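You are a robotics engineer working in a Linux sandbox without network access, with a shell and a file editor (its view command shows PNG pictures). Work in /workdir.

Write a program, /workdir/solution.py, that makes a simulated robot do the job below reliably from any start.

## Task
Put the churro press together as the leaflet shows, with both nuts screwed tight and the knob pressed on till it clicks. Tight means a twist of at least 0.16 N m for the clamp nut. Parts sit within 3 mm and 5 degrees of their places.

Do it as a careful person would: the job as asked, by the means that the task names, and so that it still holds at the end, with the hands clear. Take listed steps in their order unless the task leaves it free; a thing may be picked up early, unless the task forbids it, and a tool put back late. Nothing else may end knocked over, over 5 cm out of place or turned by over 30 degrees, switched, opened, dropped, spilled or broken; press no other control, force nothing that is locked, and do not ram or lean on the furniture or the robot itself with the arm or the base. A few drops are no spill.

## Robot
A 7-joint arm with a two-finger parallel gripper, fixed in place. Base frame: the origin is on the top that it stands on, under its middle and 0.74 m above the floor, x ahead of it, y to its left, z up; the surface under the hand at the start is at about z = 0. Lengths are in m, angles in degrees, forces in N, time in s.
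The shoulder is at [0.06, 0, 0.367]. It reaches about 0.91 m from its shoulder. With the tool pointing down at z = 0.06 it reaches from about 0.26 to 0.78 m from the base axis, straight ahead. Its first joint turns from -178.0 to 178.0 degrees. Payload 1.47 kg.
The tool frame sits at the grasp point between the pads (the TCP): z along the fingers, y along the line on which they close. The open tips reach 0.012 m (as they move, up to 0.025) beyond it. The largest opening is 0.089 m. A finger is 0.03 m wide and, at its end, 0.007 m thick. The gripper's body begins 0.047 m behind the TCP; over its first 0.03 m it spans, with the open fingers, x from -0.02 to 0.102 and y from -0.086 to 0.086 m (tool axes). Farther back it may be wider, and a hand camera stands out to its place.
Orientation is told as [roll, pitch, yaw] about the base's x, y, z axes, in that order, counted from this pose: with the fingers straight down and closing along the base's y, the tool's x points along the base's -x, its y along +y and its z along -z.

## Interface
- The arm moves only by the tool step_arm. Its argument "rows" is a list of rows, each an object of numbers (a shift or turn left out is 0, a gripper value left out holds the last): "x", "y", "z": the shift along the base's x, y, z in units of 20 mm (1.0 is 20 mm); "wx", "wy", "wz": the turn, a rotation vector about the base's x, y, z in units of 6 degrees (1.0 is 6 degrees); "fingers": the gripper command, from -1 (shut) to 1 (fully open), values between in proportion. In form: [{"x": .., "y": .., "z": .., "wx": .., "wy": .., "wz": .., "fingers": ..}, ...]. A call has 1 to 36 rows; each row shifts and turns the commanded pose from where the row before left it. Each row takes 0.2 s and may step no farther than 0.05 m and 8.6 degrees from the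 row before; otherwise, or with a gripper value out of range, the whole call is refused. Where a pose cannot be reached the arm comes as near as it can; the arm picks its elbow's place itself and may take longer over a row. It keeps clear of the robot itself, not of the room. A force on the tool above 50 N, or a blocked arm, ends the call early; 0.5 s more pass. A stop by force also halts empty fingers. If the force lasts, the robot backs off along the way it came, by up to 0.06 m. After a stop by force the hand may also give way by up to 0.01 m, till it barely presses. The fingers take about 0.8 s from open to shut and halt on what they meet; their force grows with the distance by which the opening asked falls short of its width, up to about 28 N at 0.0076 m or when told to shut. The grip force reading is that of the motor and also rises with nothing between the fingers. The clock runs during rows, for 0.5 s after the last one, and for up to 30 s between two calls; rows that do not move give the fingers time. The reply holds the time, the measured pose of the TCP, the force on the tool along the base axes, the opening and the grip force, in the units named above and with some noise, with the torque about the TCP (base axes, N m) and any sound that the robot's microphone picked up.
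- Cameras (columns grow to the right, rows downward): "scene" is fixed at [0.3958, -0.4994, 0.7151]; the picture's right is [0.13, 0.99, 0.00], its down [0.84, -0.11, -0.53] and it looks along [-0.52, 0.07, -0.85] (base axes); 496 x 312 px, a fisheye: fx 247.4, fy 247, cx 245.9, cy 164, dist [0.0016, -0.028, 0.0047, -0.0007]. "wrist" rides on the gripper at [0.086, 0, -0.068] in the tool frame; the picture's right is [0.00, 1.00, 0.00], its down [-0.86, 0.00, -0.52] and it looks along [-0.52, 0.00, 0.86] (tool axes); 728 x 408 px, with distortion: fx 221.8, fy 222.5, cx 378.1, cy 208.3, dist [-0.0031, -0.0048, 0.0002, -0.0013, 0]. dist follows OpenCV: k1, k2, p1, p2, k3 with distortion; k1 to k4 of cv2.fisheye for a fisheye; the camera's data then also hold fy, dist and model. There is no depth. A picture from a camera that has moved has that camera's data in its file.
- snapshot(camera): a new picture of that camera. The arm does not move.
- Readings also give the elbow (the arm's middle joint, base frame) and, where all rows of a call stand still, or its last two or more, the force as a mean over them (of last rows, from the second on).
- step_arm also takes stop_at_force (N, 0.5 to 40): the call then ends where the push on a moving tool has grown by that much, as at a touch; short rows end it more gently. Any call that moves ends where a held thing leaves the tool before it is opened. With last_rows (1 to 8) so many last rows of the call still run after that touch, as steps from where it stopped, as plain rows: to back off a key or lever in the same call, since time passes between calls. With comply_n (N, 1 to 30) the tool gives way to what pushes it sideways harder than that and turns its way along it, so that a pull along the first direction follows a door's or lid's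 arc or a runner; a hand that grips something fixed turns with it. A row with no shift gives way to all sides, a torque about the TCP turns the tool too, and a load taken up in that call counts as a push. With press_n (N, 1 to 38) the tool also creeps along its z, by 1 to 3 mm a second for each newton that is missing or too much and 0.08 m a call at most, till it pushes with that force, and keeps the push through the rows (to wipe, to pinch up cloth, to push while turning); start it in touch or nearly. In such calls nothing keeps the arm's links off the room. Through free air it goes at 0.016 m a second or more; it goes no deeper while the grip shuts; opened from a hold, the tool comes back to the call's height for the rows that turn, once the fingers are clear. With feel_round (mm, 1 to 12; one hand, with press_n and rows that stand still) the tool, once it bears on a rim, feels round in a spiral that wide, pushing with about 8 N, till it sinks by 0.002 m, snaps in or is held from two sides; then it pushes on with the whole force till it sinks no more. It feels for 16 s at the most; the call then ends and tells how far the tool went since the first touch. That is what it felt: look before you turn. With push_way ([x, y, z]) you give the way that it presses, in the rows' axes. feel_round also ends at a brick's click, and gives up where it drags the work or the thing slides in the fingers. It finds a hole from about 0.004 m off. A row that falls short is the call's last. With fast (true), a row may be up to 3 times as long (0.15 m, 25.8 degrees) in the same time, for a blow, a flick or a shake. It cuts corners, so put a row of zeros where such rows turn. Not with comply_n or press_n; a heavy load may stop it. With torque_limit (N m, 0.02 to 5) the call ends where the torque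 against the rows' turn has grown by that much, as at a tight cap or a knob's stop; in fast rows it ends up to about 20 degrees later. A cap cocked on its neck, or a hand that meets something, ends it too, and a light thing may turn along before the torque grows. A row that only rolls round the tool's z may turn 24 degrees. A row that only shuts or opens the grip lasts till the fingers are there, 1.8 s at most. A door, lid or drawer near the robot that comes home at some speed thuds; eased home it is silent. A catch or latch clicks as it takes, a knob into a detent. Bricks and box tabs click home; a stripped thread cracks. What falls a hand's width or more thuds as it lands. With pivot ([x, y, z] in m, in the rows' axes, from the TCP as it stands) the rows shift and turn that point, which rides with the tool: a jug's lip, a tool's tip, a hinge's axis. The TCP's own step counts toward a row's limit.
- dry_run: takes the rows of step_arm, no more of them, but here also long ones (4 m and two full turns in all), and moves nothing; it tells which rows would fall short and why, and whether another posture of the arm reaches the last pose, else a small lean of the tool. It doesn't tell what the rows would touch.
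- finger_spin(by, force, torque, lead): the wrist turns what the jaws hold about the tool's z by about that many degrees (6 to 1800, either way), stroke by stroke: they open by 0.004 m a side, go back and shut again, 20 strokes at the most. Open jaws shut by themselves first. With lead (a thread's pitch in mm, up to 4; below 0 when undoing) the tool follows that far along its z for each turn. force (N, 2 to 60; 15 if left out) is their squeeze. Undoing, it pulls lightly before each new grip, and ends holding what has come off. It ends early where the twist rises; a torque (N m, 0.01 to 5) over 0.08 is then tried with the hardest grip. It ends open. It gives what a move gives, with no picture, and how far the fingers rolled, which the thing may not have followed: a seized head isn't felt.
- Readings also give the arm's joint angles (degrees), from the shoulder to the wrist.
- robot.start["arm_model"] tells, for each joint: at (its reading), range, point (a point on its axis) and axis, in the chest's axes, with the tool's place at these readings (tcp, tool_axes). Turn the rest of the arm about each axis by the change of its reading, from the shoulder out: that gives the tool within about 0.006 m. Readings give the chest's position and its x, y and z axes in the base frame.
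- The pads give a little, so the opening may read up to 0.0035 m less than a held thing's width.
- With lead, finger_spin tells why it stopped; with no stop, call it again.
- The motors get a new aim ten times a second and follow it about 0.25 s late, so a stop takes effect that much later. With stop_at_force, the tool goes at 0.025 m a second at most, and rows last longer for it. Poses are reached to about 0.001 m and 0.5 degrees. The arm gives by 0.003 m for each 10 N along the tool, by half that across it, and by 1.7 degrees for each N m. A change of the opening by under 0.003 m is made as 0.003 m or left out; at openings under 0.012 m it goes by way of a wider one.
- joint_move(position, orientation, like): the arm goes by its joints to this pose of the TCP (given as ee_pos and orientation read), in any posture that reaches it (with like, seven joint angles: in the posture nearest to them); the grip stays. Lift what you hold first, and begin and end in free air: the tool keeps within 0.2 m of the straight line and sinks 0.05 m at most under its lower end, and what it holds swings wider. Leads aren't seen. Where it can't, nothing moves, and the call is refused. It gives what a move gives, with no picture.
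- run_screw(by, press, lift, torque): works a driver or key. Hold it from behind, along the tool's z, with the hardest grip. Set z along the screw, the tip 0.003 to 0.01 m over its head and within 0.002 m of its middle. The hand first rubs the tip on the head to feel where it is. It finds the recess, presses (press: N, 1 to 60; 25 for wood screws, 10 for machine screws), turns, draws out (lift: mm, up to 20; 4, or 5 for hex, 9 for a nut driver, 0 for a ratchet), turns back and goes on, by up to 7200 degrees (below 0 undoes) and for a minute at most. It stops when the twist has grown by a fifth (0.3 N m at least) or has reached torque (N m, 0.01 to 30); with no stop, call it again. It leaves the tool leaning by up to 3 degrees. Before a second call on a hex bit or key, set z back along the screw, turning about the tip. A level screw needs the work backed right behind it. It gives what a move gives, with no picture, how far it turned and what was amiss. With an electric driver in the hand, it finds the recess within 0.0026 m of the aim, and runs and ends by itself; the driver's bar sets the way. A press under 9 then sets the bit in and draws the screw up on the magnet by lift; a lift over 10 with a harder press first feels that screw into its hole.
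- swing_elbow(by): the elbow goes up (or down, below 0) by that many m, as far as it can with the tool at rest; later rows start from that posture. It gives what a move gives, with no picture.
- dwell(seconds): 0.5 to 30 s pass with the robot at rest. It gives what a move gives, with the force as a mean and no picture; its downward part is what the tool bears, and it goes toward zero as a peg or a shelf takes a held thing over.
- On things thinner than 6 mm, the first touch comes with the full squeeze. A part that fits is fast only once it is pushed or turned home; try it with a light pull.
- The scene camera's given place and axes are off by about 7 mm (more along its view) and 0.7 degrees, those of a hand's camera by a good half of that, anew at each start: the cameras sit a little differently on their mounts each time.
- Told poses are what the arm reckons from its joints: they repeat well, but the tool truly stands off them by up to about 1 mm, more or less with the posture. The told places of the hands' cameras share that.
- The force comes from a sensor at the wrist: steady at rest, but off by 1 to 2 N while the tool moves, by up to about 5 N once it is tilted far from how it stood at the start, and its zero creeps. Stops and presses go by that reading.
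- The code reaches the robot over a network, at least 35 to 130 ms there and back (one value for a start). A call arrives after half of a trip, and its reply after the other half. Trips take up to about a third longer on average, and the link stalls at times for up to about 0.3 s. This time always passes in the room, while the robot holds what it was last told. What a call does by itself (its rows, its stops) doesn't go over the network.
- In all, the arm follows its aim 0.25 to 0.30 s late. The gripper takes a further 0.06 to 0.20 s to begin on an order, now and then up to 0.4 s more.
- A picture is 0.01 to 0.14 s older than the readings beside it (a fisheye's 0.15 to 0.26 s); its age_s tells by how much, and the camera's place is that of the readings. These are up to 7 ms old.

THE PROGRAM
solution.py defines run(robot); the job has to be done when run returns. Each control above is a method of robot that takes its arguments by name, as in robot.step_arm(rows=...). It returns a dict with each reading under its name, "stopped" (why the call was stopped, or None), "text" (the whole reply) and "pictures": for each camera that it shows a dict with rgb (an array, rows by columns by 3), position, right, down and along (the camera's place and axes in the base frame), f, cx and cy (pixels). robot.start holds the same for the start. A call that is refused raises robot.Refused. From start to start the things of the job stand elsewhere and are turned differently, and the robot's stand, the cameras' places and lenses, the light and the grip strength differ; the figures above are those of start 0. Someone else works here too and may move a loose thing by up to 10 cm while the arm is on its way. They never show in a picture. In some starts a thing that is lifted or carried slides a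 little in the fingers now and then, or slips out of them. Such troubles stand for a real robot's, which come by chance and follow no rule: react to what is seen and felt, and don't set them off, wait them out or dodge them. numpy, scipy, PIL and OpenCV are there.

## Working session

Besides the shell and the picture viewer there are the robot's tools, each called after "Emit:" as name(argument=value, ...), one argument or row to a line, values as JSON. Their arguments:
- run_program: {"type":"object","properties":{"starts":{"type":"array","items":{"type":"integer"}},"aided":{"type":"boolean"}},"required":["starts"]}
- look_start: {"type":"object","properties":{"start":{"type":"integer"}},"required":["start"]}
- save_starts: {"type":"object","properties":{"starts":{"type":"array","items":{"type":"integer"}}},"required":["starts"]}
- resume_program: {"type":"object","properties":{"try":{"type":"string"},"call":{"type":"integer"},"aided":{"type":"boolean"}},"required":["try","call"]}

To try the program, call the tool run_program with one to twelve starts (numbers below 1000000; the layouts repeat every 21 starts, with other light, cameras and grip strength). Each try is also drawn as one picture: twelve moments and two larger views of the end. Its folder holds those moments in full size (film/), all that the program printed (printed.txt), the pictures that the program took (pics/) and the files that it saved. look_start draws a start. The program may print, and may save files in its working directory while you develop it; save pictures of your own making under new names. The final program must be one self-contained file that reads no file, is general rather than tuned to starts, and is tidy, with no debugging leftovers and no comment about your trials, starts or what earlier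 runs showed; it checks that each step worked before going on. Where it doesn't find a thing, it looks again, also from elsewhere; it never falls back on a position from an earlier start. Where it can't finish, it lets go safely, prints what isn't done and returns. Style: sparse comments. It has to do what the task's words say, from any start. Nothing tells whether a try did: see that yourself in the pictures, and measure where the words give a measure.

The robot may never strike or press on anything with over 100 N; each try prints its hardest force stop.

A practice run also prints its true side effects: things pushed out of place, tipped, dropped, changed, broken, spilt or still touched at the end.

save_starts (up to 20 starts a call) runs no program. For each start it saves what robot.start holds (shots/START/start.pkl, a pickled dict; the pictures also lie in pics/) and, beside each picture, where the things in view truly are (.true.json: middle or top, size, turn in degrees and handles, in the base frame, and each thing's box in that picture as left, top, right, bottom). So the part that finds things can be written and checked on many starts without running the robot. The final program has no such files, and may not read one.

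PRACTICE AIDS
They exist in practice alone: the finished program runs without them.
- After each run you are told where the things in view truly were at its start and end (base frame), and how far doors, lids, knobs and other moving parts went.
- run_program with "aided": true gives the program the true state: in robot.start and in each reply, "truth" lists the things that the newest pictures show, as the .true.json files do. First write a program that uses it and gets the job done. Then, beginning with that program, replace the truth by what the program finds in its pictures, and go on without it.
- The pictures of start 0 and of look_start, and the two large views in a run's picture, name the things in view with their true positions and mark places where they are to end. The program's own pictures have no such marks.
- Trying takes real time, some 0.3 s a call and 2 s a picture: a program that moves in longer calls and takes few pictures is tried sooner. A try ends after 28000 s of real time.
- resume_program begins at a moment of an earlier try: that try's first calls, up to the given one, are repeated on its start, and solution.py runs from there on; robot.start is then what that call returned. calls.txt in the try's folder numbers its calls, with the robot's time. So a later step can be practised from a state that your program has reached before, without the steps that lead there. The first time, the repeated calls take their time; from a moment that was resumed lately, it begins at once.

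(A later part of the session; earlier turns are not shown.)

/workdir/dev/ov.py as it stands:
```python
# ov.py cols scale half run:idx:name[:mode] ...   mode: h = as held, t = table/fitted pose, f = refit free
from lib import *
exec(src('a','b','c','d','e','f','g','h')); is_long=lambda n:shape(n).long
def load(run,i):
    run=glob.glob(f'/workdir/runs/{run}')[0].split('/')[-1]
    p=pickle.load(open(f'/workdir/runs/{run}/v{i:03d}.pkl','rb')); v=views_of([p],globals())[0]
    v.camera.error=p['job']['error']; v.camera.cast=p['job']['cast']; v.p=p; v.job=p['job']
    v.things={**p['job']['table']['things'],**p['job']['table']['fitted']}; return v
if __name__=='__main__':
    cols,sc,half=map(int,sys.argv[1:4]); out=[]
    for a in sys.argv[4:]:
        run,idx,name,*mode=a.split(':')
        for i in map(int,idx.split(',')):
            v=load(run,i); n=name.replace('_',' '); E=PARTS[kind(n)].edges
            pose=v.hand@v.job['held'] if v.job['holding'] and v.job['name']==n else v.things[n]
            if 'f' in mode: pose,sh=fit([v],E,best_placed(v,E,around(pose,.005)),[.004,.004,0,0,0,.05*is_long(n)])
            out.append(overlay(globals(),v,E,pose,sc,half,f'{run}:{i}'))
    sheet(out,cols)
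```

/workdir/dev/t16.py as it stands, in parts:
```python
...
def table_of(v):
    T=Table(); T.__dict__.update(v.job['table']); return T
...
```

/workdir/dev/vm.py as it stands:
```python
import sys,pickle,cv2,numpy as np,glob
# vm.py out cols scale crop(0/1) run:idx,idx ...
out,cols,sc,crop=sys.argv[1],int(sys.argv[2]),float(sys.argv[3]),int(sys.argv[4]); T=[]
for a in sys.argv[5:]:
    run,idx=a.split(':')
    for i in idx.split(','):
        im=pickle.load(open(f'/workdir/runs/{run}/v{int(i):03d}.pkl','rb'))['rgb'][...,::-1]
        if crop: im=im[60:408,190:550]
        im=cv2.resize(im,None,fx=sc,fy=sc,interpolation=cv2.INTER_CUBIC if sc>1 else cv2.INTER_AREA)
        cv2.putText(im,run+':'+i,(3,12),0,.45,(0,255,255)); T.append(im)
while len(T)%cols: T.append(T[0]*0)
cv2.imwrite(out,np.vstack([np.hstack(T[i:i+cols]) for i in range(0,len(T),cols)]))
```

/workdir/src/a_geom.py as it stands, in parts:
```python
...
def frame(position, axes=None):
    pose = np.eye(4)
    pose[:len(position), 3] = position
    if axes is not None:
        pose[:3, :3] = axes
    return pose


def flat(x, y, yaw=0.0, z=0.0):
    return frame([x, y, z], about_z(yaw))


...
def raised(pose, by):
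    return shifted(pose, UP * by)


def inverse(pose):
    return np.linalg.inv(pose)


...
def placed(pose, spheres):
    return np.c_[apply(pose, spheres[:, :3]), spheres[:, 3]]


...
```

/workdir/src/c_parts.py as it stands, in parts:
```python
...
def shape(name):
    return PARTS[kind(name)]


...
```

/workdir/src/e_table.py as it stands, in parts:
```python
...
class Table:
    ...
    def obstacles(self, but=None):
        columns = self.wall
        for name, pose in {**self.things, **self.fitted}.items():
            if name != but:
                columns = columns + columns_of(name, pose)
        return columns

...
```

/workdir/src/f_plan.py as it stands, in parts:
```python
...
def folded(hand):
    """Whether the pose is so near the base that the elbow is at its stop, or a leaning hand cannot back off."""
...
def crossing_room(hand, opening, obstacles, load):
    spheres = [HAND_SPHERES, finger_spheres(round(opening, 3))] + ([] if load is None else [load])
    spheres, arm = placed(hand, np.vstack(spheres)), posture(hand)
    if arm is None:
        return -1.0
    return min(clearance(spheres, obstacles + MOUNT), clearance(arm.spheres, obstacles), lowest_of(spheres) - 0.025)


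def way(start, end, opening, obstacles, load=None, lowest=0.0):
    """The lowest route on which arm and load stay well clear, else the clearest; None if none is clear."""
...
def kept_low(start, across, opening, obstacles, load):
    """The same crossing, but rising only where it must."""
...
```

```bash
cd /workdir; ./S '028*'; ./L 028_start22 '> fit_part knob' 110 230
```

```text
== 028_start22 12 parts; Stopped: the knob is not to be seen. Not fitted: knob.
  LOST pan #48 thud [0.427, 0.0119, 0.1255] [0.0
  LOST bar #240  [0.1807, -0.2797, 0.1959] [0
  LOST knob #475  [0.3169, -0.1831, 0.0827] [-
  LOST knob #610 thud [0.331, -0.4689, 0.1332] [0.
  LOST knob #647 thud [0.3636, -0.2149, 0.2918] [0
   slid:plate aside:holder search:bar nolocate:bar rehover:bar slid:bar aside:firstnut aside:secondnut aside:collar search:knob rehover:knob aside:knob aside:knob rehover:knob rehover:knob rehover:knob rehover:knob rehover:knob rehover:knob aside:knob search:knob search:knob
== 028_start28 12 parts; The churro press is put together.
   slid:plate slid:plate feel:plate aside:firstnut
== 028_start32 12 parts; The churro press is put together.
  LOST bar #250 thud [0.3235, -0.0161, 0.3302] [0
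  LOST collar #394  [0.4563, -0.0327, 0.0726] [0
   slid:plate aside:holder search:bar feel:bar search:collar slid:collar feel:knob
== 028_start33 12 parts; The churro press is put together.
  LOST pan #48 thud [0.6227, 0.281, 0.3295] [0.1
   search:pan noclose:plate rehover:plate aside:holder aside:ring aside:bar slid:bar feel:bar aside:firstnut
> fit_part knob
> take knob
> hover_over knob ()
   #463 step_ 7 t 1131.5 [0.3172, -0.182, 0.2795] [0.2, 0.4, 150.2] F [-0.4, -0.6, -0.1] M [0.12, -0.04, -0.02] op 0.0604 0.1 
   #464 joint t 1132.6 [0.3187, -0.1816, 0.2796] [0.1, -0.1, 150.2] F [-0.2, -0.6, -0.2] M [0.11, 0.0, -0.02] op 0.0604 0.0 
   #465 picture v099
   #466 step_ 1 t 1133.6 [0.3187, -0.1817, 0.2798] [0.1, 0.0, 150.2] F [-0.2, -0.6, -0.2] M [0.1, -0.01, -0.01] op 0.0604 0.0 
   #467 step_ 6 6 t 1141.8 [0.3182, -0.1815, 0.0973] [0.1, -0.1, 150.2] F [-0.2, -0.5, 0.2] M [0.1, -0.02, -0.02] op 0.0604 0.1 
   #468 picture v100
> locate (v99 v100) knob
  fit <316.5 -183.3 0.0 h-0.0 t0.0> inhand <0.2 2.0 97.5 h150.3 t179.8> 1.00
  fit <316.5 -183.3 0.0 h-0.0 t0.0> inhand <0.2 2.0 97.5 h150.3 t179.8> 1.00
< locate <316.5 -183.3 0.0 h-0.0 t0.0>
< hover_over (<316.5 -183.3 37.1 h150.0 t180.0> True)
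> close_on knob (<316.5 -183.3 37.1 h150.0 t180.0> True)
   #469 step_ 1 t 1142.8 [0.3167, -0.1833, 0.0815] [0.1, -0.2, 150.2] F [0.2, -1.1, -0.3] M [0.19, 0.06, -0.01] op 0.0604 0.0 
   #470 step_ 13 4 t 1146.1 [0.3162, -0.1828, 0.0378] [-0.1, 0.2, 149.7] F [-0.4, -0.9, -0.2] M [0.14, -0.03, -0.02] op 0.0604 0.1 
   #471 step_ 1 t 1147.3 [0.3165, -0.1828, 0.038] [-0.1, 0.2, 149.7] F [-0.1, -0.7, 0.2] M [0.13, -0.03, -0.01] op 0.0475 27.9 
   #472 picture v101
  fit <316.6 -183.1 0.4 h-0.0 t0.0> inhand <0.4 -0.2 37.8 h149.7 t179.8> 0.98
   #473 step_ 5 t 1149.1 [0.3168, -0.1831, 0.0828] [-0.1, 0.2, 149.7] F [0.0, -0.7, 0.4] M [0.12, 0.01, -0.03] op 0.0468 0.0 
< close_on True <0.4 -0.2 37.8 h149.7 t179.8>
< take None
> put_in knob
> turn_for knob
< turn_for 6.109
   #475 step_ 14 t 1149.8 [0.3169, -0.1831, 0.0827] [-0.1, 0.2, 149.7] F [-0.3, -0.7, 0.1] M [0.14, -0.04, -0.02] op 0.0364 0.0 ['stop 1: the held thing left the tool']
! put_in Failed the part slipped out of the fingers
> mend knob
   #476 dwell 1 t 1151.4 [0.3168, -0.1831, 0.0827] [-0.1, 0.2, 149.7] F [-0.3, -0.8, 0.1] M [0.15, -0.03, -0.03] op 0.0364 0.0 
< mend False
> take knob
> hover_over knob ()
> search knob
   #477 step_ 5 t 1153.0 [0.3169, -0.183, 0.1331] [-0.1, 0.3, 149.7] F [-0.2, -0.8, -0.2] M [0.15, 0.0, -0.02] op 0.0364 0.1 
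   #478 step_ 8 t 1155.3 [0.3168, -0.1828, 0.38] [-0.1, 0.2, 149.7] F [-0.5, -0.7, -0.3] M [0.13, -0.06, -0.02] op 0.0364 0.0 
   #479 step_ 1 t 1156.8 [0.3169, -0.1829, 0.38] [-0.1, 0.2, 149.7] F [-0.6, -0.8, -0.3] M [0.15, -0.07, -0.02] op 0.0888 0.0 
> survey 14
   #480 step_ 8 t 1159.0 [0.1942, -0.3018, 0.4199] [0.0, 0.2, 155.9] F [-0.3, -0.5, -0.1] M [0.1, -0.02, -0.03] op 0.0888 0.1 
   #481 joint t 1160.3 [0.1943, -0.3017, 0.4198] [-0.1, 0.1, 155.9] F [0.0, -0.5, 0.1] M [0.09, 0.02, -0.02] op 0.0888 0.1 
   #482 picture v102
   #483 step_ 9 t 1162.9 [0.3143, -0.2824, 0.4199] [23.4, 24.0, 178.9] F [0.0, -0.8, 0.0] M [0.16, 0.01, 0.02] op 0.0888 0.0 
   #484 picture v103
   #485 step_ 9 t 1165.5 [0.4367, -0.0526, 0.4198] [23.7, 24.1, -141.1] F [0.1, -0.9, -0.4] M [0.18, 0.0, 0.03] op 0.0888 0.0 
   #486 joint t 1166.7 [0.4367, -0.0528, 0.4195] [23.6, 24.1, -141.1] F [0.0, -0.4, 0.0] M [0.13, 0.03, -0.01] op 0.0888 0.0 
   #487 picture v104
   #488 step_ 10 t 1169.5 [0.3804, 0.0802, 0.4199] [0.0, 0.1, -124.1] F [-0.3, -0.9, -0.4] M [0.16, -0.03, -0.02] op 0.0888 0.0 
   #489 picture v105
   #490 step_ 10 t 1172.2 [0.368, 0.2234, 0.4195] [23.2, 23.8, -97.2] F [-0.6, -0.6, 0.0] M [0.13, -0.04, -0.02] op 0.0888 0.0 
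   #491 joint t 1173.4 [0.3676, 0.2233, 0.4203] [23.1, 23.8, -97.3] F [-0.4, -0.7, 0.0] M [0.13, -0.02, -0.02] op 0.0888 0.0 
   #492 picture v106
   #493 step_ 9 t 1176.0 [0.1521, 0.3688, 0.4202] [23.7, 23.8, -56.8] F [-0.4, -1.1, -0.2] M [0.18, -0.04, -0.05] op 0.0888 0.1 
   #494 joint t 1177.0 [0.1521, 0.3687, 0.4201] [23.7, 23.8, -56.8] F [-0.6, -0.8, -0.4] M [0.17, -0.06, -0.06] op 0.0888 0.0 
   #495 picture v107
   #496 step_ 9 t 1179.7 [0.0371, 0.3298, 0.4198] [0.0, 0.2, -43.9] F [0.1, -1.1, 0.0] M [0.19, 0.03, -0.02] op 0.0888 0.0 
   #497 picture v108
< survey (v102 v103 v104 v105 v106 v107 v108)
< search True
   #499 step_ 14 t 1183.9 [0.3855, 0.0725, 0.3387] [0.0, 0.1, -149.8] F [-0.1, -0.7, 0.2] M [0.13, 0.0, -0.01] op 0.0888 0.0 
   #500 joint t 1185.3 [0.3859, 0.0737, 0.3385] [0.2, 0.1, -149.6] F [-0.1, -1.0, 0.4] M [0.17, 0.0, -0.02] op 0.0888 0.0 
   #501 step_ 11 t 1188.1 [0.2957, -0.2398, 0.2799] [0.1, -0.1, 135.2] F [0.1, -0.5, -0.2] M [0.1, 0.05, -0.02] op 0.0888 0.1 
   #502 joint t 1189.4 [0.2961, -0.2398, 0.2799] [0.0, 0.2, 134.9] F [-0.1, -0.4, 0.3] M [0.07, 0.0, -0.02] op 0.0888 0.0 
   #503 picture v109
   #504 step_ 1 t 1190.8 [0.2961, -0.2398, 0.2799] [0.0, 0.1, 134.9] F [-0.2, -0.4, 0.2] M [0.08, -0.01, -0.02] op 0.06 0.0 
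   #505 step_ 6 6 t 1199.0 [0.2958, -0.2397, 0.0969] [0.0, 0.2, 134.9] F [-0.1, -0.4, 0.4] M [0.08, 0.0, -0.02] op 0.0595 0.0 
   #506 picture v110
> locate (v109 v110) knob
  fit <298.8 -243.6 0.0 h-0.0 t0.0> inhand <4.8 0.4 97.3 h134.9 t179.9> 0.38
  fit <297.0 -243.3 0.0 h-0.0 t0.0> inhand <3.4 1.5 97.3 h134.9 t179.9> 0.29
< locate <293.0 -241.0 34.0 h-0.0 t180.0>
   #507 step_ 6 t 1201.6 [0.2961, -0.2392, 0.2801] [0.0, 0.3, 134.9] F [-0.1, -1.0, 0.2] M [0.18, 0.0, -0.02] op 0.0595 0.0 
< hover_over None
> hover_over knob ()
   #509 step_ 5 t 1204.0 [0.3162, -0.2642, 0.2806] [-0.2, -29.8, 135.1] F [-0.4, -0.5, 0.6] M [0.03, -0.08, -0.06] op 0.0595 0.1 
   #510 picture v111
   #511 step_ 1 t 1205.1 [0.3161, -0.264, 0.2804] [-0.2, -29.8, 135.1] F [-0.4, -0.5, 0.5] M [0.03, -0.07, -0.05] op 0.0655 0.2 
   #512 step_ 6 6 t 1213.9 [0.3161, -0.2636, 0.0816] [-0.2, -29.8, 135.1] F [-0.2, -0.3, -0.1] M [0.04, -0.01, -0.03] op 0.0655 0.1 
   #513 picture v112
> locate (v111 v112) knob
  fit <292.4 -238.6 0.0 h-0.0 t0.0> inhand <11.4 -0.9 88.2 h139.2 t150.1> 0.46
  fit <301.6 -254.0 0.0 h-0.0 t0.0> inhand <26.5 3.5 79.4 h139.2 t150.1> 0.21
< locate <294.0 -240.0 34.0 h-0.0 t180.0>
< hover_over (<295.7 -241.7 29.5 h135.0 t150.0> False)
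> close_on knob (<295.7 -241.7 29.5 h135.0 t150.0> False)
   #514 step_ 1 t 1215.7 [0.3117, -0.2577, 0.0683] [-0.2, -29.9, 135.1] F [-0.3, -0.9, 0.1] M [0.1, -0.04, -0.07] op 0.0655 0.0 
   #515 step_ 13 4 t 1219.0 [0.2954, -0.2422, 0.0302] [0.1, -30.1, 134.9] F [-0.3, -0.9, 0.4] M [0.09, -0.05, -0.07] op 0.0655 0.0 
   #516 step_ 1 t 1220.2 [0.2956, -0.2423, 0.0304] [0.1, -30.1, 134.9] F [-0.2, -0.7, 1.2] M [0.07, -0.07, -0.07] op 0.0475 28.2 
   #517 picture v113
   #518 step_ 5 t 1222.1 [0.2962, -0.2414, 0.0751] [0.1, -30.1, 134.9] F [-0.2, -0.3, -0.5] M [0.03, -0.01, -0.02] op 0.0475 28.4 
< close_on True <-3.7 0.0 -1.6 h139.1 t30.2>
> set_down
> spot_for_held 0
< spot_for_held (<328.2 -464.4 27.2 h120.0 t122.0>))
   #521 step_ 14 t 1226.5 [0.3025, -0.4175, 0.1005] [0.1, 21.8, 120.1] F [0.3, -0.4, -0.3] M [0.12, 0.06, -0.01] op 0.0475 27.9 
   #522 step_ 7 t 1228.6 [0.3289, -0.4641, 0.1003] [0.2, 57.8, 119.9] F [-0.2, -0.6, -0.1] M [0.18, -0.01, 0.04] op 0.0475 27.9 
   #523 step_ 2 4 t 1231.1 [0.3287, -0.4641, 0.0527] [0.2, 57.8, 119.9] F [0.2, -0.9, 0.1] M [0.22, 0.04, 0.02] op 0.0475 28.3 
   #524 step_ 7 2 t 1233.2 [0.3288, -0.4644, 0.0336] [0.2, 57.8, 119.9] F [0.2, -0.8, -0.4] M [0.16, 0.0, 0.02] op 0.0475 27.6 
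   #525 step_ 13 1.5 t 1236.4 [0.3285, -0.4646, 0.0254] [0.2, 57.8, 119.9] F [0.1, -0.7, 0.1] M [0.2, 0.02, 0.03] op 0.0475 27.5 
   #526 step_ 1 t 1237.7 [0.3287, -0.4648, 0.0245] [0.2, 57.8, 119.9] F [0.0, -0.6, 0.3] M [0.18, 0.0, 0.03] op 0.0655 0.0 
   #527 dwell 0.5 t 1238.8 [0.3287, -0.4648, 0.0245] [0.2, 57.8, 119.9] F [0.1, -0.5, 0.3] M [0.17, 0.01, 0.01] op 0.0655 0.0 
   #528 step_ 4 t 1240.2 [0.3033, -0.4205, 0.0567] [0.2, 57.8, 119.9] F [0.3, -0.6, 0.1] M [0.15, 0.02, -0.02] op 0.0655 0.2 
< set_down None
> hover_over knob ()
  WAY 0.0168 <302.7 -420.4 56.0 h120.0 t122.0> <333.2 -472.9 97.7 h119.7 t170.0>
   #530 step_ 14 t 1244.1 [0.2858, -0.389, 0.2808] [0.2, -0.3, 119.8] F [-0.2, -0.5, -0.1] M [0.12, -0.02, -0.02] op 0.0655 0.1 
   #531 step_ 5 t 1245.8 [0.3341, -0.4736, 0.2799] [0.2, 9.8, 119.6] F [0.2, -0.5, -0.4] M [0.09, 0.04, -0.02] op 0.0655 0.0 
   #532 picture v114
   #533 step_ 1 t 1246.7 [0.3339, -0.4733, 0.28] [0.2, 9.8, 119.6] F [0.1, -0.4, -0.5] M [0.09, 0.03, -0.02] op 0.0655 0.1 
   #534 step_ 6 6 t 1254.9 [0.3333, -0.4732, 0.0976] [0.2, 9.8, 119.6] F [-0.1, -0.4, 0.1] M [0.1, 0.0, -0.02] op 0.0655 0.1 
   #535 picture v115
```

View /workdir/runs/028_start22/film.png

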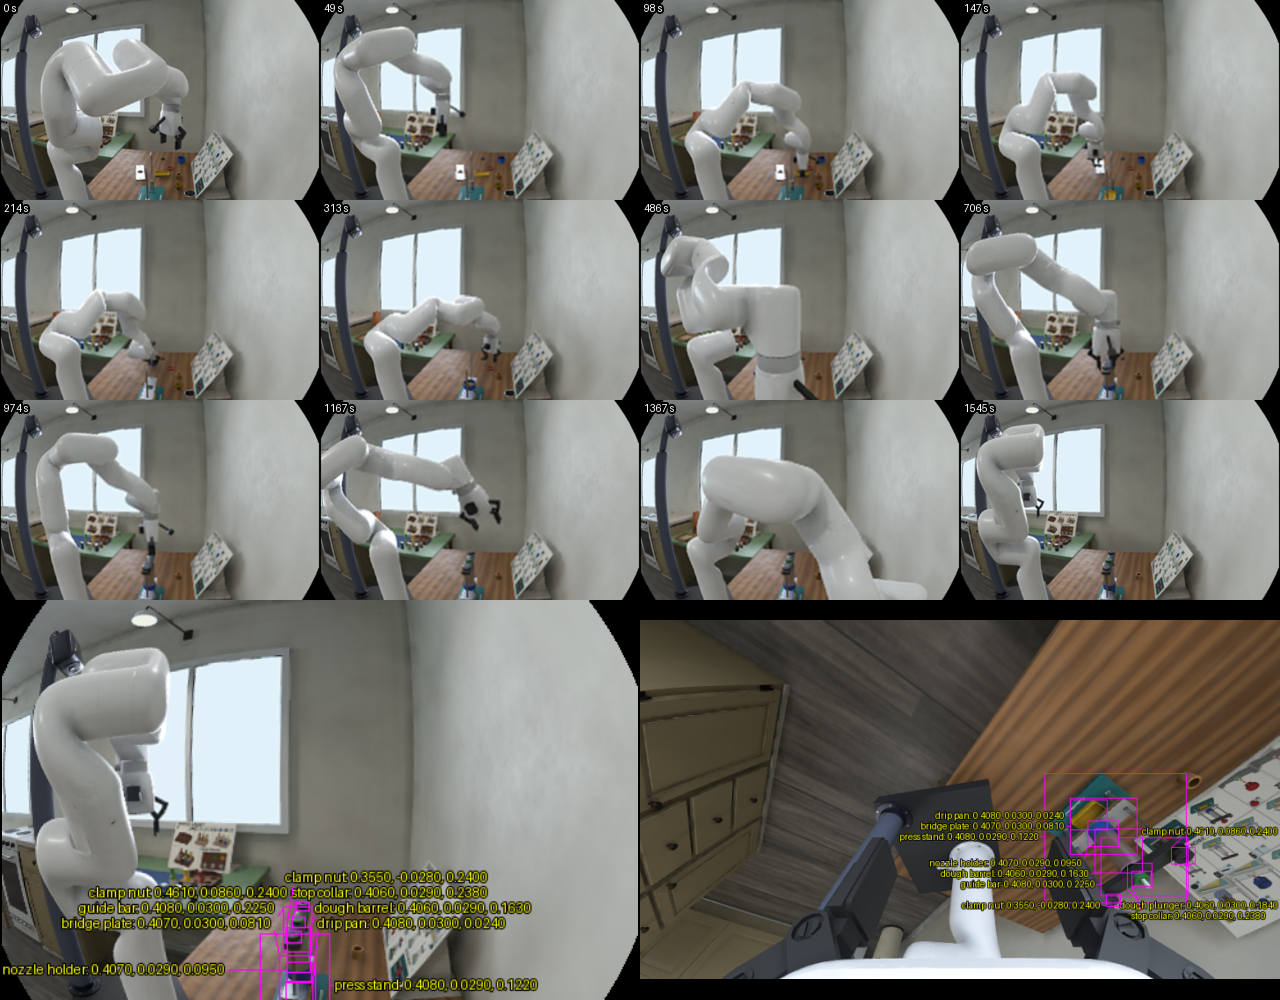

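```bash
cd /workdir; ./L 028_start22 '#535 picture' 190 200 | grep -v "  fit\|picture\|> survey\|joint t" | cut -c1-170 | awk 'NR<135'
```

```text
> locate (v114 v115) knob
< locate <325.8 -464.8 24.0 h-60.0 t90.0>
< hover_over (<337.4 -484.9 38.6 h120.0 t170.0> False)
> close_on knob (<337.4 -484.9 38.6 h120.0 t170.0> False)
   #536 step_ 1 t 1256.6 [0.3344, -0.4782, 0.0826] [0.2, 9.8, 119.9] F [0.3, -0.6, 0.1] M [0.14, 0.05, -0.01] op 0.0655 0.1 
   #537 step_ 13 4 t 1259.9 [0.3378, -0.4853, 0.0385] [0.0, 10.2, 120.0] F [-0.1, -0.4, 0.0] M [0.1, 0.01, -0.01] op 0.0655 0.0 
   #538 step_ 1 t 1261.1 [0.3377, -0.4853, 0.0386] [0.0, 10.2, 120.0] F [-0.1, -0.5, 0.4] M [0.12, 0.02, -0.01] op 0.0473 27.6 
   #540 step_ 5 t 1262.9 [0.3376, -0.4855, 0.0837] [0.0, 10.1, 120.0] F [-0.1, -0.9, -0.4] M [0.16, 0.0, -0.01] op 0.0473 27.5 
< close_on True <-25.9 -0.0 10.6 h-180.0 t80.0>
> set_down
> spot_for_held 0
< spot_for_held (<331.2 -469.7 34.6 h120.0 t118.0>))
   #543 step_ 14 t 1266.8 [0.3211, -0.4532, 0.1] [0.3, 48.2, 120.0] F [0.2, -0.9, 0.0] M [0.19, 0.0, 0.04] op 0.0473 27.5 
   #544 step_ 4 t 1268.2 [0.3312, -0.4708, 0.0998] [0.0, 62.1, 119.8] F [0.2, -0.6, -0.2] M [0.16, 0.01, 0.0] op 0.0473 27.7 
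   #545 step_ 1 4 t 1270.5 [0.3314, -0.4709, 0.0599] [0.0, 62.2, 119.8] F [0.2, -0.9, -0.3] M [0.18, 0.01, 0.02] op 0.0473 27.8 
   #546 step_ 7 2 t 1272.6 [0.331, -0.4711, 0.0406] [0.1, 62.1, 119.8] F [0.1, -1.1, -0.2] M [0.2, -0.01, 0.05] op 0.0473 27.3 
   #547 step_ 13 1.5 t 1275.3 [0.3308, -0.4711, 0.0354] [0.0, 62.2, 119.8] F [0.3, -0.9, 0.7] M [0.18, -0.01, 0.02] op 0.0473 27.7 ["stop 11: FORCE"]
   #548 step_ 1 t 1276.3 [0.3308, -0.4711, 0.0353] [0.0, 62.1, 119.8] F [0.1, -0.7, 0.3] M [0.18, 0.0, 0.02] op 0.0655 0.1 
   #549 dwell 0.5 t 1277.4 [0.3308, -0.4711, 0.0354] [0.0, 62.1, 119.8] F [0.0, -0.7, 0.2] M [0.19, -0.01, 0.03] op 0.0655 0.1 
   #550 step_ 4 t 1278.9 [0.3044, -0.4247, 0.0636] [0.0, 62.1, 119.8] F [0.1, -0.9, 0.4] M [0.2, 0.0, 0.03] op 0.0655 0.1 
< set_down None
> hover_over knob ()
  WAY 0.0175 <304.4 -425.0 63.4 h119.8 t117.8> <332.0 -473.2 96.2 h119.7 t170.0>
   #552 step_ 14 t 1282.8 [0.2873, -0.3934, 0.2804] [0.0, 6.8, 119.9] F [-0.1, -0.8, 0.1] M [0.16, 0.0, -0.02] op 0.0655 0.1 
   #554 step_ 6 t 1285.9 [0.3326, -0.4728, 0.2806] [0.1, 9.9, 119.8] F [0.0, -0.8, -0.1] M [0.15, 0.01, -0.01] op 0.0655 0.0 
   #556 step_ 1 t 1286.8 [0.3323, -0.4725, 0.2805] [0.0, 9.9, 119.8] F [0.0, -0.8, -0.2] M [0.15, 0.0, -0.01] op 0.0655 0.0 
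   #557 step_ 6 6 t 1295.0 [0.3319, -0.4727, 0.0965] [0.0, 9.9, 119.8] F [0.1, -0.5, -0.1] M [0.12, 0.02, -0.01] op 0.0655 0.1 
> locate (v117 v118) knob
< locate <335.5 -486.1 0.0 h-60.3 t0.0>
   #559 step_ 6 t 1297.1 [0.3321, -0.4722, 0.2802] [0.0, 9.9, 119.8] F [0.0, -0.8, -0.1] M [0.16, 0.01, -0.01] op 0.0655 0.1 
< hover_over None
> hover_over knob ()
   #561 step_ 13 t 1300.6 [0.3355, -0.4858, 0.2797] [0.0, -0.1, 74.7] F [-0.2, -0.4, 0.2] M [0.09, -0.02, -0.02] op 0.0655 0.0 
   #563 step_ 1 t 1301.8 [0.3355, -0.4855, 0.2796] [0.0, -0.1, 74.7] F [-0.2, -0.4, 0.0] M [0.09, -0.02, -0.02] op 0.0595 0.0 
   #564 step_ 6 6 t 1309.9 [0.3356, -0.4854, 0.0969] [0.0, -0.1, 74.7] F [-0.3, -0.9, 0.3] M [0.17, -0.02, -0.02] op 0.0595 0.0 
> locate (v119 v120) knob
< locate <330.0 -468.7 8.5 h-70.0 t51.0>
   #566 step_ 6 t 1312.7 [0.3362, -0.4853, 0.2803] [0.0, 0.0, 74.7] F [-0.1, -1.0, -0.3] M [0.18, 0.0, -0.03] op 0.0595 0.1 
< hover_over None
> hover_over knob ()
  WAY 0.0199 <335.5 -486.1 280.0 h74.7 t180.0> <332.8 -476.2 96.2 h110.0 t170.0>
   #568 step_ 7 t 1315.1 [0.3327, -0.4751, 0.2796] [0.0, 10.1, 110.0] F [-0.2, -0.6, 0.1] M [0.14, -0.03, -0.01] op 0.0595 0.1 
   #570 step_ 1 t 1316.3 [0.3328, -0.4751, 0.2797] [0.0, 10.1, 110.0] F [-0.2, -0.7, 0.1] M [0.14, -0.01, -0.01] op 0.0655 0.1 
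   #571 step_ 6 6 t 1324.5 [0.3332, -0.4755, 0.096] [0.0, 10.1, 110.0] F [-0.5, -0.7, -0.4] M [0.14, -0.06, 0.0] op 0.0655 0.1 
> locate (v121 v122) knob
< locate <335.8 -485.9 0.0 h-70.0 t0.0>
   #573 step_ 6 t 1326.7 [0.333, -0.4752, 0.2805] [0.0, 10.1, 110.0] F [0.1, -1.1, 0.2] M [0.21, 0.02, -0.02] op 0.0655 0.1 
< hover_over None
> hover_over knob ()
   #575 step_ 7 t 1328.9 [0.3357, -0.4849, 0.2802] [0.1, -0.2, 80.0] F [-0.1, -0.6, -0.1] M [0.12, 0.01, -0.02] op 0.0655 0.0 
   #577 step_ 1 t 1330.1 [0.3356, -0.4849, 0.2802] [0.1, -0.2, 80.0] F [-0.1, -0.5, -0.2] M [0.12, 0.0, -0.02] op 0.0595 0.0 
   #578 step_ 6 6 t 1338.3 [0.3355, -0.4848, 0.0975] [0.1, -0.2, 80.0] F [-0.1, -0.9, -0.3] M [0.18, 0.0, -0.02] op 0.0595 0.1 
> locate (v123 v124) knob
< locate <330.3 -468.5 8.5 h-70.0 t51.0>
   #580 step_ 6 t 1341.1 [0.3357, -0.4847, 0.2806] [0.1, -0.1, 80.0] F [-0.1, -0.8, 0.2] M [0.15, 0.0, -0.02] op 0.0595 0.0 
< hover_over None
> hover_over knob ()
  WAY 0.0199 <335.8 -485.9 280.0 h80.0 t180.0> <333.0 -476.0 96.2 h110.0 t170.0>
   #582 step_ 7 t 1343.5 [0.3328, -0.4746, 0.2801] [-0.1, 10.0, 110.1] F [0.1, -0.7, -0.3] M [0.13, 0.02, -0.01] op 0.0595 0.1 
   #584 step_ 1 t 1344.7 [0.3329, -0.4746, 0.2801] [-0.1, 10.0, 110.1] F [0.2, -0.7, -0.3] M [0.14, 0.04, -0.02] op 0.0655 0.0 
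   #585 step_ 6 6 t 1352.9 [0.3326, -0.4753, 0.0965] [-0.1, 10.0, 110.1] F [-0.4, -0.8, -0.1] M [0.16, -0.04, 0.0] op 0.0655 0.2 
> locate (v125 v126) knob
< locate <335.8 -485.6 0.0 h-70.0 t0.0>
   #587 step_ 6 t 1355.0 [0.3323, -0.4745, 0.2806] [-0.2, 10.0, 110.1] F [0.0, -0.5, -0.2] M [0.11, 0.0, -0.02] op 0.0655 0.0 
< hover_over None
> hover_over knob ()
   #589 step_ 7 t 1357.2 [0.3361, -0.4844, 0.2796] [0.3, 0.1, 80.0] F [0.0, -0.7, -0.2] M [0.13, 0.02, -0.02] op 0.0655 0.1 
   #591 step_ 1 t 1358.4 [0.3361, -0.4844, 0.2796] [0.3, 0.1, 80.0] F [-0.1, -0.6, -0.2] M [0.12, 0.0, -0.02] op 0.0595 0.1 
   #592 step_ 6 6 t 1366.6 [0.3357, -0.4846, 0.0969] [0.3, 0.1, 80.0] F [-0.1, -0.7, 0.2] M [0.13, 0.0, -0.01] op 0.0595 0.0 
> locate (v127 v128) knob
< locate <324.3 -472.5 8.5 h-50.0 t51.0>
   #594 step_ 6 t 1369.2 [0.3357, -0.4834, 0.28] [0.0, 0.2, 80.0] F [-0.3, -0.2, 0.2] M [0.08, -0.03, -0.02] op 0.0595 0.1 
< hover_over None
> hover_over knob ()
   #596 step_ 12 t 1372.4 [0.3144, -0.459, 0.2795] [0.3, 30.0, 130.2] F [-0.3, -0.5, -0.2] M [0.12, -0.05, 0.01] op 0.0595 0.1 
   #598 step_ 1 t 1373.6 [0.3145, -0.4591, 0.2805] [0.2, 30.0, 130.2] F [-0.4, -0.8, -0.1] M [0.17, -0.05, 0.04] op 0.0655 0.1 
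   #599 step_ 6 6 t 1382.1 [0.3144, -0.459, 0.0909] [0.2, 30.0, 130.2] F [-0.5, -0.7, 0.0] M [0.17, -0.05, 0.04] op 0.0655 0.0 
> locate (v129 v130) knob
< locate <328.2 -469.7 8.5 h-65.0 t51.0>
< hover_over (<334.4 -482.9 38.6 h115.0 t150.0> False)
> close_on knob (<334.4 -482.9 38.6 h115.0 t150.0> False)
   #601 step_ 2 t 1384.0 [0.324, -0.4616, 0.0778] [-0.2, 30.0, 114.7] F [-0.1, -0.7, 0.7] M [0.2, 0.0, 0.02] op 0.0655 0.0 
   #602 step_ 13 4 t 1387.2 [0.3356, -0.4824, 0.0378] [-0.1, 30.0, 114.8] F [0.0, -1.0, 0.1] M [0.21, 0.01, 0.02] op 0.0655 0.2 
   #603 step_ 1 t 1388.5 [0.3358, -0.4827, 0.038] [0.1, 30.1, 115.2] F [-0.2, -0.7, 0.2] M [0.17, -0.02, 0.03] op 0.0475 27.9 
   #605 step_ 5 t 1390.4 [0.3357, -0.483, 0.0825] [0.1, 30.1, 115.2] F [0.4, -1.3, 0.1] M [0.26, 0.06, 0.0] op 0.0475 27.8 
< close_on True <-27.2 -0.1 18.0 h-179.9 t99.0>
> set_down
> spot_for_held 0
< spot_for_held (<330.7 -468.8 36.1 h120.0 t118.0>))
   #607 step_ 14 t 1395.2 [0.3216, -0.4513, 0.1595] [0.3, 48.3, 120.2] F [-0.4, -0.6, -0.2] M [0.18, -0.04, 0.06] op 0.0475 27.6 
   #609 step_ 3 t 1397.7 [0.3308, -0.4685, 0.1602] [0.3, 62.2, 120.3] F [-0.3, -0.3, -0.3] M [0.15, -0.03, 0.05] op 0.0475 27.7 
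   #610 step_ 3 4 t 1399.3 [0.331, -0.4689, 0.1332] [0.3, 62.2, 120.3] F [0.6, -0.9, 0.9] M [0.26, 0.06, 0.0] op 0.0355 0.0 ['heard: thud', 'stop 1: the held thing left t
! set_down Failed the part slipped out of the fingers
! take Failed the part slipped out of the fingers
> mend knob
   #611 dwell 1 t 1400.9 [0.3308, -0.4686, 0.1327] [0.3, 62.1, 120.3] F [0.2, -1.0, 0.6] M [0.24, 0.03, 0.04] op 0.0355 0.0 
< mend False
> take knob
> hover_over knob ()
> search knob
   #612 step_ 5 t 1402.6 [0.3306, -0.4682, 0.1831] [0.3, 62.1, 120.3] F [-0.2, -1.2, 0.4] M [0.24, -0.01, 0.1] op 0.0355 0.0 
   #613 step_ 15 t 1406.2 [0.3308, -0.4688, 0.3805] [-0.2, 0.2, 120.0] F [-0.2, -0.9, -0.2] M [0.18, -0.01, -0.01] op 0.0355 0.2 
   #614 step_ 1 t 1407.7 [0.3309, -0.4688, 0.3804] [-0.2, 0.2, 120.0] F [-0.1, -0.9, -0.2] M [0.17, 0.0, -0.02] op 0.0888 0.0 
   #615 step_ 12 t 1410.8 [0.1944, -0.3019, 0.4207] [-0.1, -0.1, 156.0] F [-0.6, -0.5, 0.4] M [0.11, -0.07, -0.01] op 0.0888 0.0 
   #617 step_ 9 t 1413.3 [0.3142, -0.2825, 0.4209] [23.7, 23.9, 179.0] F [-0.4, -0.7, -0.1] M [0.16, -0.05, 0.04] op 0.0888 0.1 
   #619 step_ 9 t 1415.9 [0.4366, -0.0533, 0.421] [23.7, 23.7, -141.0] F [-0.4, -1.1, -0.2] M [0.23, -0.04, 0.06] op 0.0888 0.1 
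   #622 step_ 10 t 1419.8 [0.38, 0.0802, 0.4201] [0.2, 0.3, -124.1] F [-0.2, -1.1, 0.0] M [0.2, -0.01, -0.01] op 0.0888 0.0 
   #624 step_ 10 t 1422.6 [0.3674, 0.2231, 0.4201] [23.7, 23.8, -96.9] F [-0.8, -0.9, -0.6] M [0.21, -0.12, -0.03] op 0.0888 0.1 
   #627 step_ 9 t 1426.5 [0.152, 0.3688, 0.4196] [23.5, 24.0, -57.1] F [-0.8, -0.8, -0.5] M [0.18, -0.09, -0.08] op 0.0888 0.1 
   #630 step_ 9 t 1430.1 [0.0368, 0.3294, 0.42] [0.1, 0.1, -44.0] F [-0.5, -0.6, 0.1] M [0.13, -0.05, -0.02] op 0.0888 0.0 
< survey (v132 v133 v134 v135 v136 v137 v138)
< search True
   #633 step_ 14 t 1434.5 [0.4144, 0.0756, 0.3493] [-0.2, 0.0, -149.8] F [0.0, -0.5, -0.1] M [0.09, 0.01, -0.02] op 0.0888 0.2 
   #635 step_ 15 t 1439.6 [0.1958, -0.3695, 0.2799] [0.1, 0.0, 104.9] F [0.0, -1.0, 0.3] M [0.19, 0.01, -0.02] op 0.0888 0.1 
   #638 step_ 1 t 1442.6 [0.1966, -0.3697, 0.2801] [0.1, 0.0, 104.8] F [-0.7, -0.8, 0.5] M [0.15, -0.08, -0.01] op 0.06 0.0 
   #639 step_ 6 6 t 1450.8 [0.1963, -0.3699, 0.097] [0.1, 0.0, 104.8] F [-0.4, -0.9, 0.1] M [0.17, -0.04, -0.02] op 0.06 0.1 
> locate (v139 v140) knob
< locate <195.2 -371.2 0.0 h-0.0 t0.0>
< hover_over (<195.2 -371.2 37.1 h105.0 t180.0> True)
> close_on knob (<195.2 -371.2 37.1 h105.0 t180.0> True)
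   #641 step_ 1 t 1451.8 [0.1955, -0.371, 0.0821] [0.1, 0.0, 104.8] F [-0.6, -0.4, 0.0] M [0.1, -0.07, -0.02] op 0.06 0.2 
   #642 step_ 13 4 t 1455.0 [0.1952, -0.3711, 0.036] [0.1, 0.0, 105.3] F [-0.5, -0.9, 0.3] M [0.16, -0.05, -0.02] op 0.06 0.0 
   #643 step_ 1 t 1456.3 [0.1952, -0.3711, 0.0362] [0.1, 0.0, 105.3] F [-0.5, -0.8, 1.0] M [0.16, -0.06, -0.03] op 0.0475 28.0 
   #645 step_ 5 t 1458.0 [0.1952, -0.3705, 0.0809] [0.1, 0.0, 105.3] F [-0.5, -0.6, -0.4] M [0.12, -0.05, -0.03] op 0.0475 27.2 
< close_on True <0.4 -0.3 36.2 h105.4 t179.9>
< take None
> put_in knob
> turn_for knob
< turn_for 0.5236
   #647 step_ 14 t 1461.8 [0.3636, -0.2149, 0.2918] [0.1, -0.1, 141.2] F [-0.6, -0.7, 0.2] M [0.14, -0.07, -0.03] op 0.036 0.0 ['heard: thud', 'stop 14: the held thing le
! put_in Failed the part slipped out of the fingers
> mend knob
   #648 dwell 1 t 1463.4 [0.3636, -0.215, 0.2918] [0.0, -0.1, 141.0] F [-0.7, -0.7, 0.2] M [0.12, -0.1, -0.02] op 0.036 0.1 ['heard: thud']
< mend False
```

```bash
cd /workdir/dev; python3 vm.py /tmp/a.png 4 1 1 028_start22:110,112,113,115,116,118,120,122,124,128,130,131; python3 - <<'E'
import pickle
for i in (109,110,112,115,118,120,122,130,140):
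    p=pickle.load(open(f'/workdir/runs/028_start22/v{i:03d}.pkl','rb'))
    print(i,[t for t in p['truth'] if 'knob' in str(t)] if isinstance(p['truth'],list) else [ (k,[t for t in v if 'knob' in str(t)]) for k,v in p['truth'].items()])
E
```

```text
109 [{'name': 'palm knob', 'centre': [0.295, -0.242, 0.017], 'size': [0.048, 0.048, 0.034], 'yaw': 23.0, 'tilt': 180, 'foot_top_z': [0.0, 0.034]}]
110 [{'name': 'palm knob', 'centre': [0.295, -0.242, 0.017], 'size': [0.048, 0.048, 0.034], 'yaw': 23.0, 'tilt': 180, 'foot_top_z': [0.0, 0.034]}]
112 [{'name': 'palm knob', 'centre': [0.295, -0.242, 0.017], 'size': [0.048, 0.048, 0.034], 'yaw': 23.0, 'tilt': 180, 'foot_top_z': [0.0, 0.034]}]
115 [{'name': 'palm knob', 'centre': [0.335, -0.481, 0.024], 'size': [0.048, 0.048, 0.034], 'yaw': 26.0, 'tilt': 100, 'foot_top_z': [-0.011, 0.059]}]
118 [{'name': 'palm knob', 'centre': [0.335, -0.483, 0.02], 'size': [0.048, 0.048, 0.034], 'yaw': 47.0, 'tilt': 58, 'foot_top_z': [-0.017, 0.058]}]
120 [{'name': 'palm knob', 'centre': [0.335, -0.483, 0.02], 'size': [0.048, 0.048, 0.034], 'yaw': 47.0, 'tilt': 58, 'foot_top_z': [-0.017, 0.058]}]
122 [{'name': 'palm knob', 'centre': [0.335, -0.483, 0.02], 'size': [0.048, 0.048, 0.034], 'yaw': 47.0, 'tilt': 58, 'foot_top_z': [-0.017, 0.058]}]
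130 [{'name': 'palm knob', 'centre': [0.335, -0.483, 0.02], 'size': [0.048, 0.048, 0.034], 'yaw': 47.0, 'tilt': 58, 'foot_top_z': [-0.017, 0.058]}]
140 [{'name': 'palm knob', 'centre': [0.196, -0.372, 0.017], 'size': [0.048, 0.048, 0.034], 'yaw': 83.0, 'tilt': 0, 'foot_top_z': [0.0, 0.034]}]
```

View /tmp/a.png

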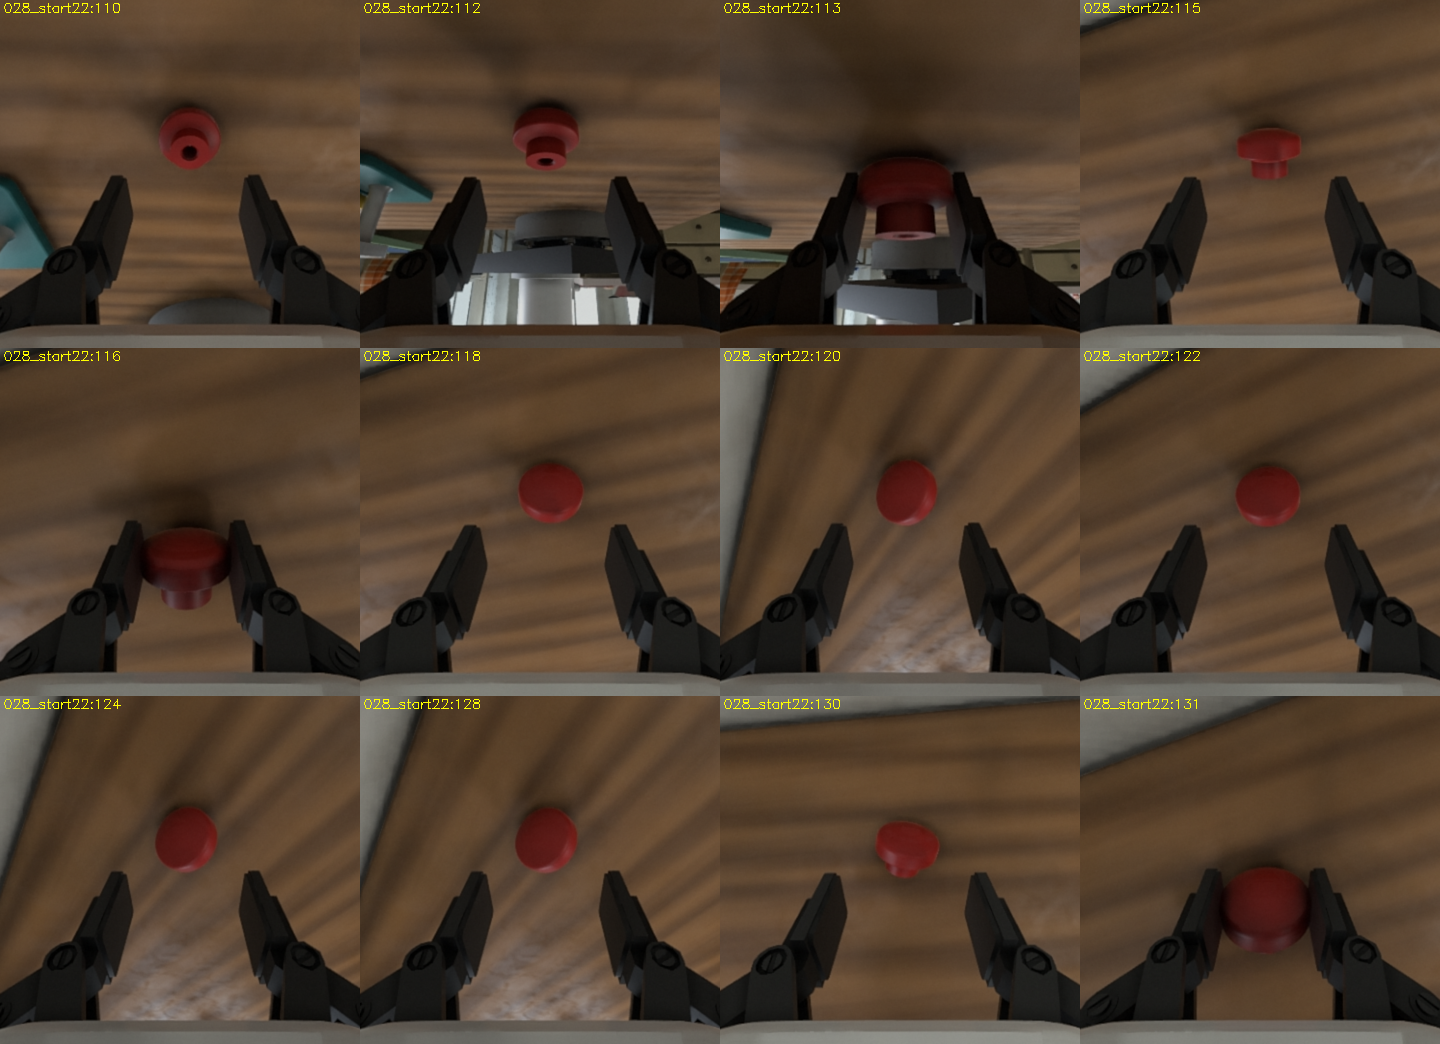

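```bash
cd /workdir; grep -n -A6 "turn_for 0.5236" runs/028_start22/log.txt | cut -c1-250 | tail -7; cd dev; cat > t23.py <<'E'
from t16 import *
v=load('028_start22',141); T=table_of(v); name='knob'
held=inverse(v.hand)@T.things.pop(name); start=raised(v.hand,0.045)
place=frame([*T.fitted['plunger'][:2,3],0.285],T.things['stand'][:3,:3])@flat(0,0,0.5236); end=place@inverse(held)
load_=placed(held,shape(name).spheres); ob=T.obstacles()
up,across,down=way(start,end,0.0475,ob,load_)
for p in up+across: print('a',p[:3,3].round(3), round(crossing_room(p,0.0475,ob,load_),3))
for p in kept_low(start,across,0.0475,ob,load_): print(p[:3,3].round(3), round(crossing_room(p,0.0475,ob,load_),3),folded(p))
E
python3 t23.py
```

```text
1158:< turn_for 0.5236
1159-   #646 dry every row is in reach
1160-   #647 step_ 14 t 1461.8 [0.3636, -0.2149, 0.2918] [0.1, -0.1, 141.2] F [-0.6, -0.7, 0.2] M [0.14, -0.07, -0.03] op 0.036 0.0 J [-51, -17, 15, 140, 5, 57, 0] ['heard: thud', 'stop 14: the held thing left the tool; the commanded pose is now the 
1161-! put_in Failed the part slipped out of the fingers
1162-> mend knob
1163-   #648 dwell 1 t 1463.4 [0.3636, -0.215, 0.2918] [0.0, -0.1, 141.0] F [-0.7, -0.7, 0.2] M [0.12, -0.1, -0.02] op 0.036 0.1 J [-51, -17, 15, 140, 5, 57, 0] ['heard: thud']
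1164-< mend False
a [ 0.195 -0.371  0.121] 0.055
a [ 0.195 -0.371  0.161] 0.095
a [ 0.195 -0.371  0.201] 0.135
a [ 0.195 -0.371  0.24 ] 0.174
a [ 0.195 -0.371  0.28 ] 0.184
a [ 0.23  -0.352  0.283] 0.168
a [ 0.262 -0.33   0.286] 0.157
a [ 0.292 -0.305  0.29 ] 0.151
a [ 0.319 -0.278  0.293] 0.149
a [ 0.343 -0.248  0.296] 0.153
a [ 0.363 -0.216  0.299] 0.143
a [ 0.38  -0.183  0.302] 0.115
a [ 0.393 -0.148  0.306] 0.088
a [ 0.403 -0.113  0.309] 0.067
a [ 0.409 -0.077  0.312] 0.055
a [ 0.411 -0.041  0.315] 0.046
a [ 0.409 -0.006  0.318] 0.031
a [0.404 0.029 0.321] 0.021
[ 0.195 -0.371  0.081] 0.016 False
[ 0.195 -0.371  0.115] 0.049 False
[ 0.195 -0.371  0.149] 0.083 False
[ 0.195 -0.371  0.182] 0.116 False
[ 0.195 -0.371  0.216] 0.15 False
[ 0.195 -0.371  0.25 ] 0.184 False
[ 0.195 -0.371  0.283] 0.184 False
[ 0.195 -0.371  0.283] 0.184 False
[ 0.23  -0.352  0.283] 0.168 False
[ 0.262 -0.33   0.286] 0.157 False
[ 0.292 -0.305  0.29 ] 0.151 False
[ 0.319 -0.278  0.291] 0.149 False
[ 0.343 -0.248  0.291] 0.153 False
[ 0.363 -0.216  0.291] 0.141 False
[ 0.38  -0.183  0.291] 0.112 False
[ 0.393 -0.148  0.291] 0.083 False
[ 0.403 -0.113  0.291] 0.058 False
[ 0.409 -0.077  0.291] 0.041 False
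[ 0.411 -0.041  0.291] 0.033 False
[ 0.411 -0.041  0.291] 0.033 False
[ 0.411 -0.041  0.318] 0.048 False
[ 0.411 -0.041  0.318] 0.048 False
[ 0.409 -0.006  0.318] 0.031 False
[0.404 0.029 0.321] 0.021 False
[0.404 0.029 0.321] 0.021 False
```

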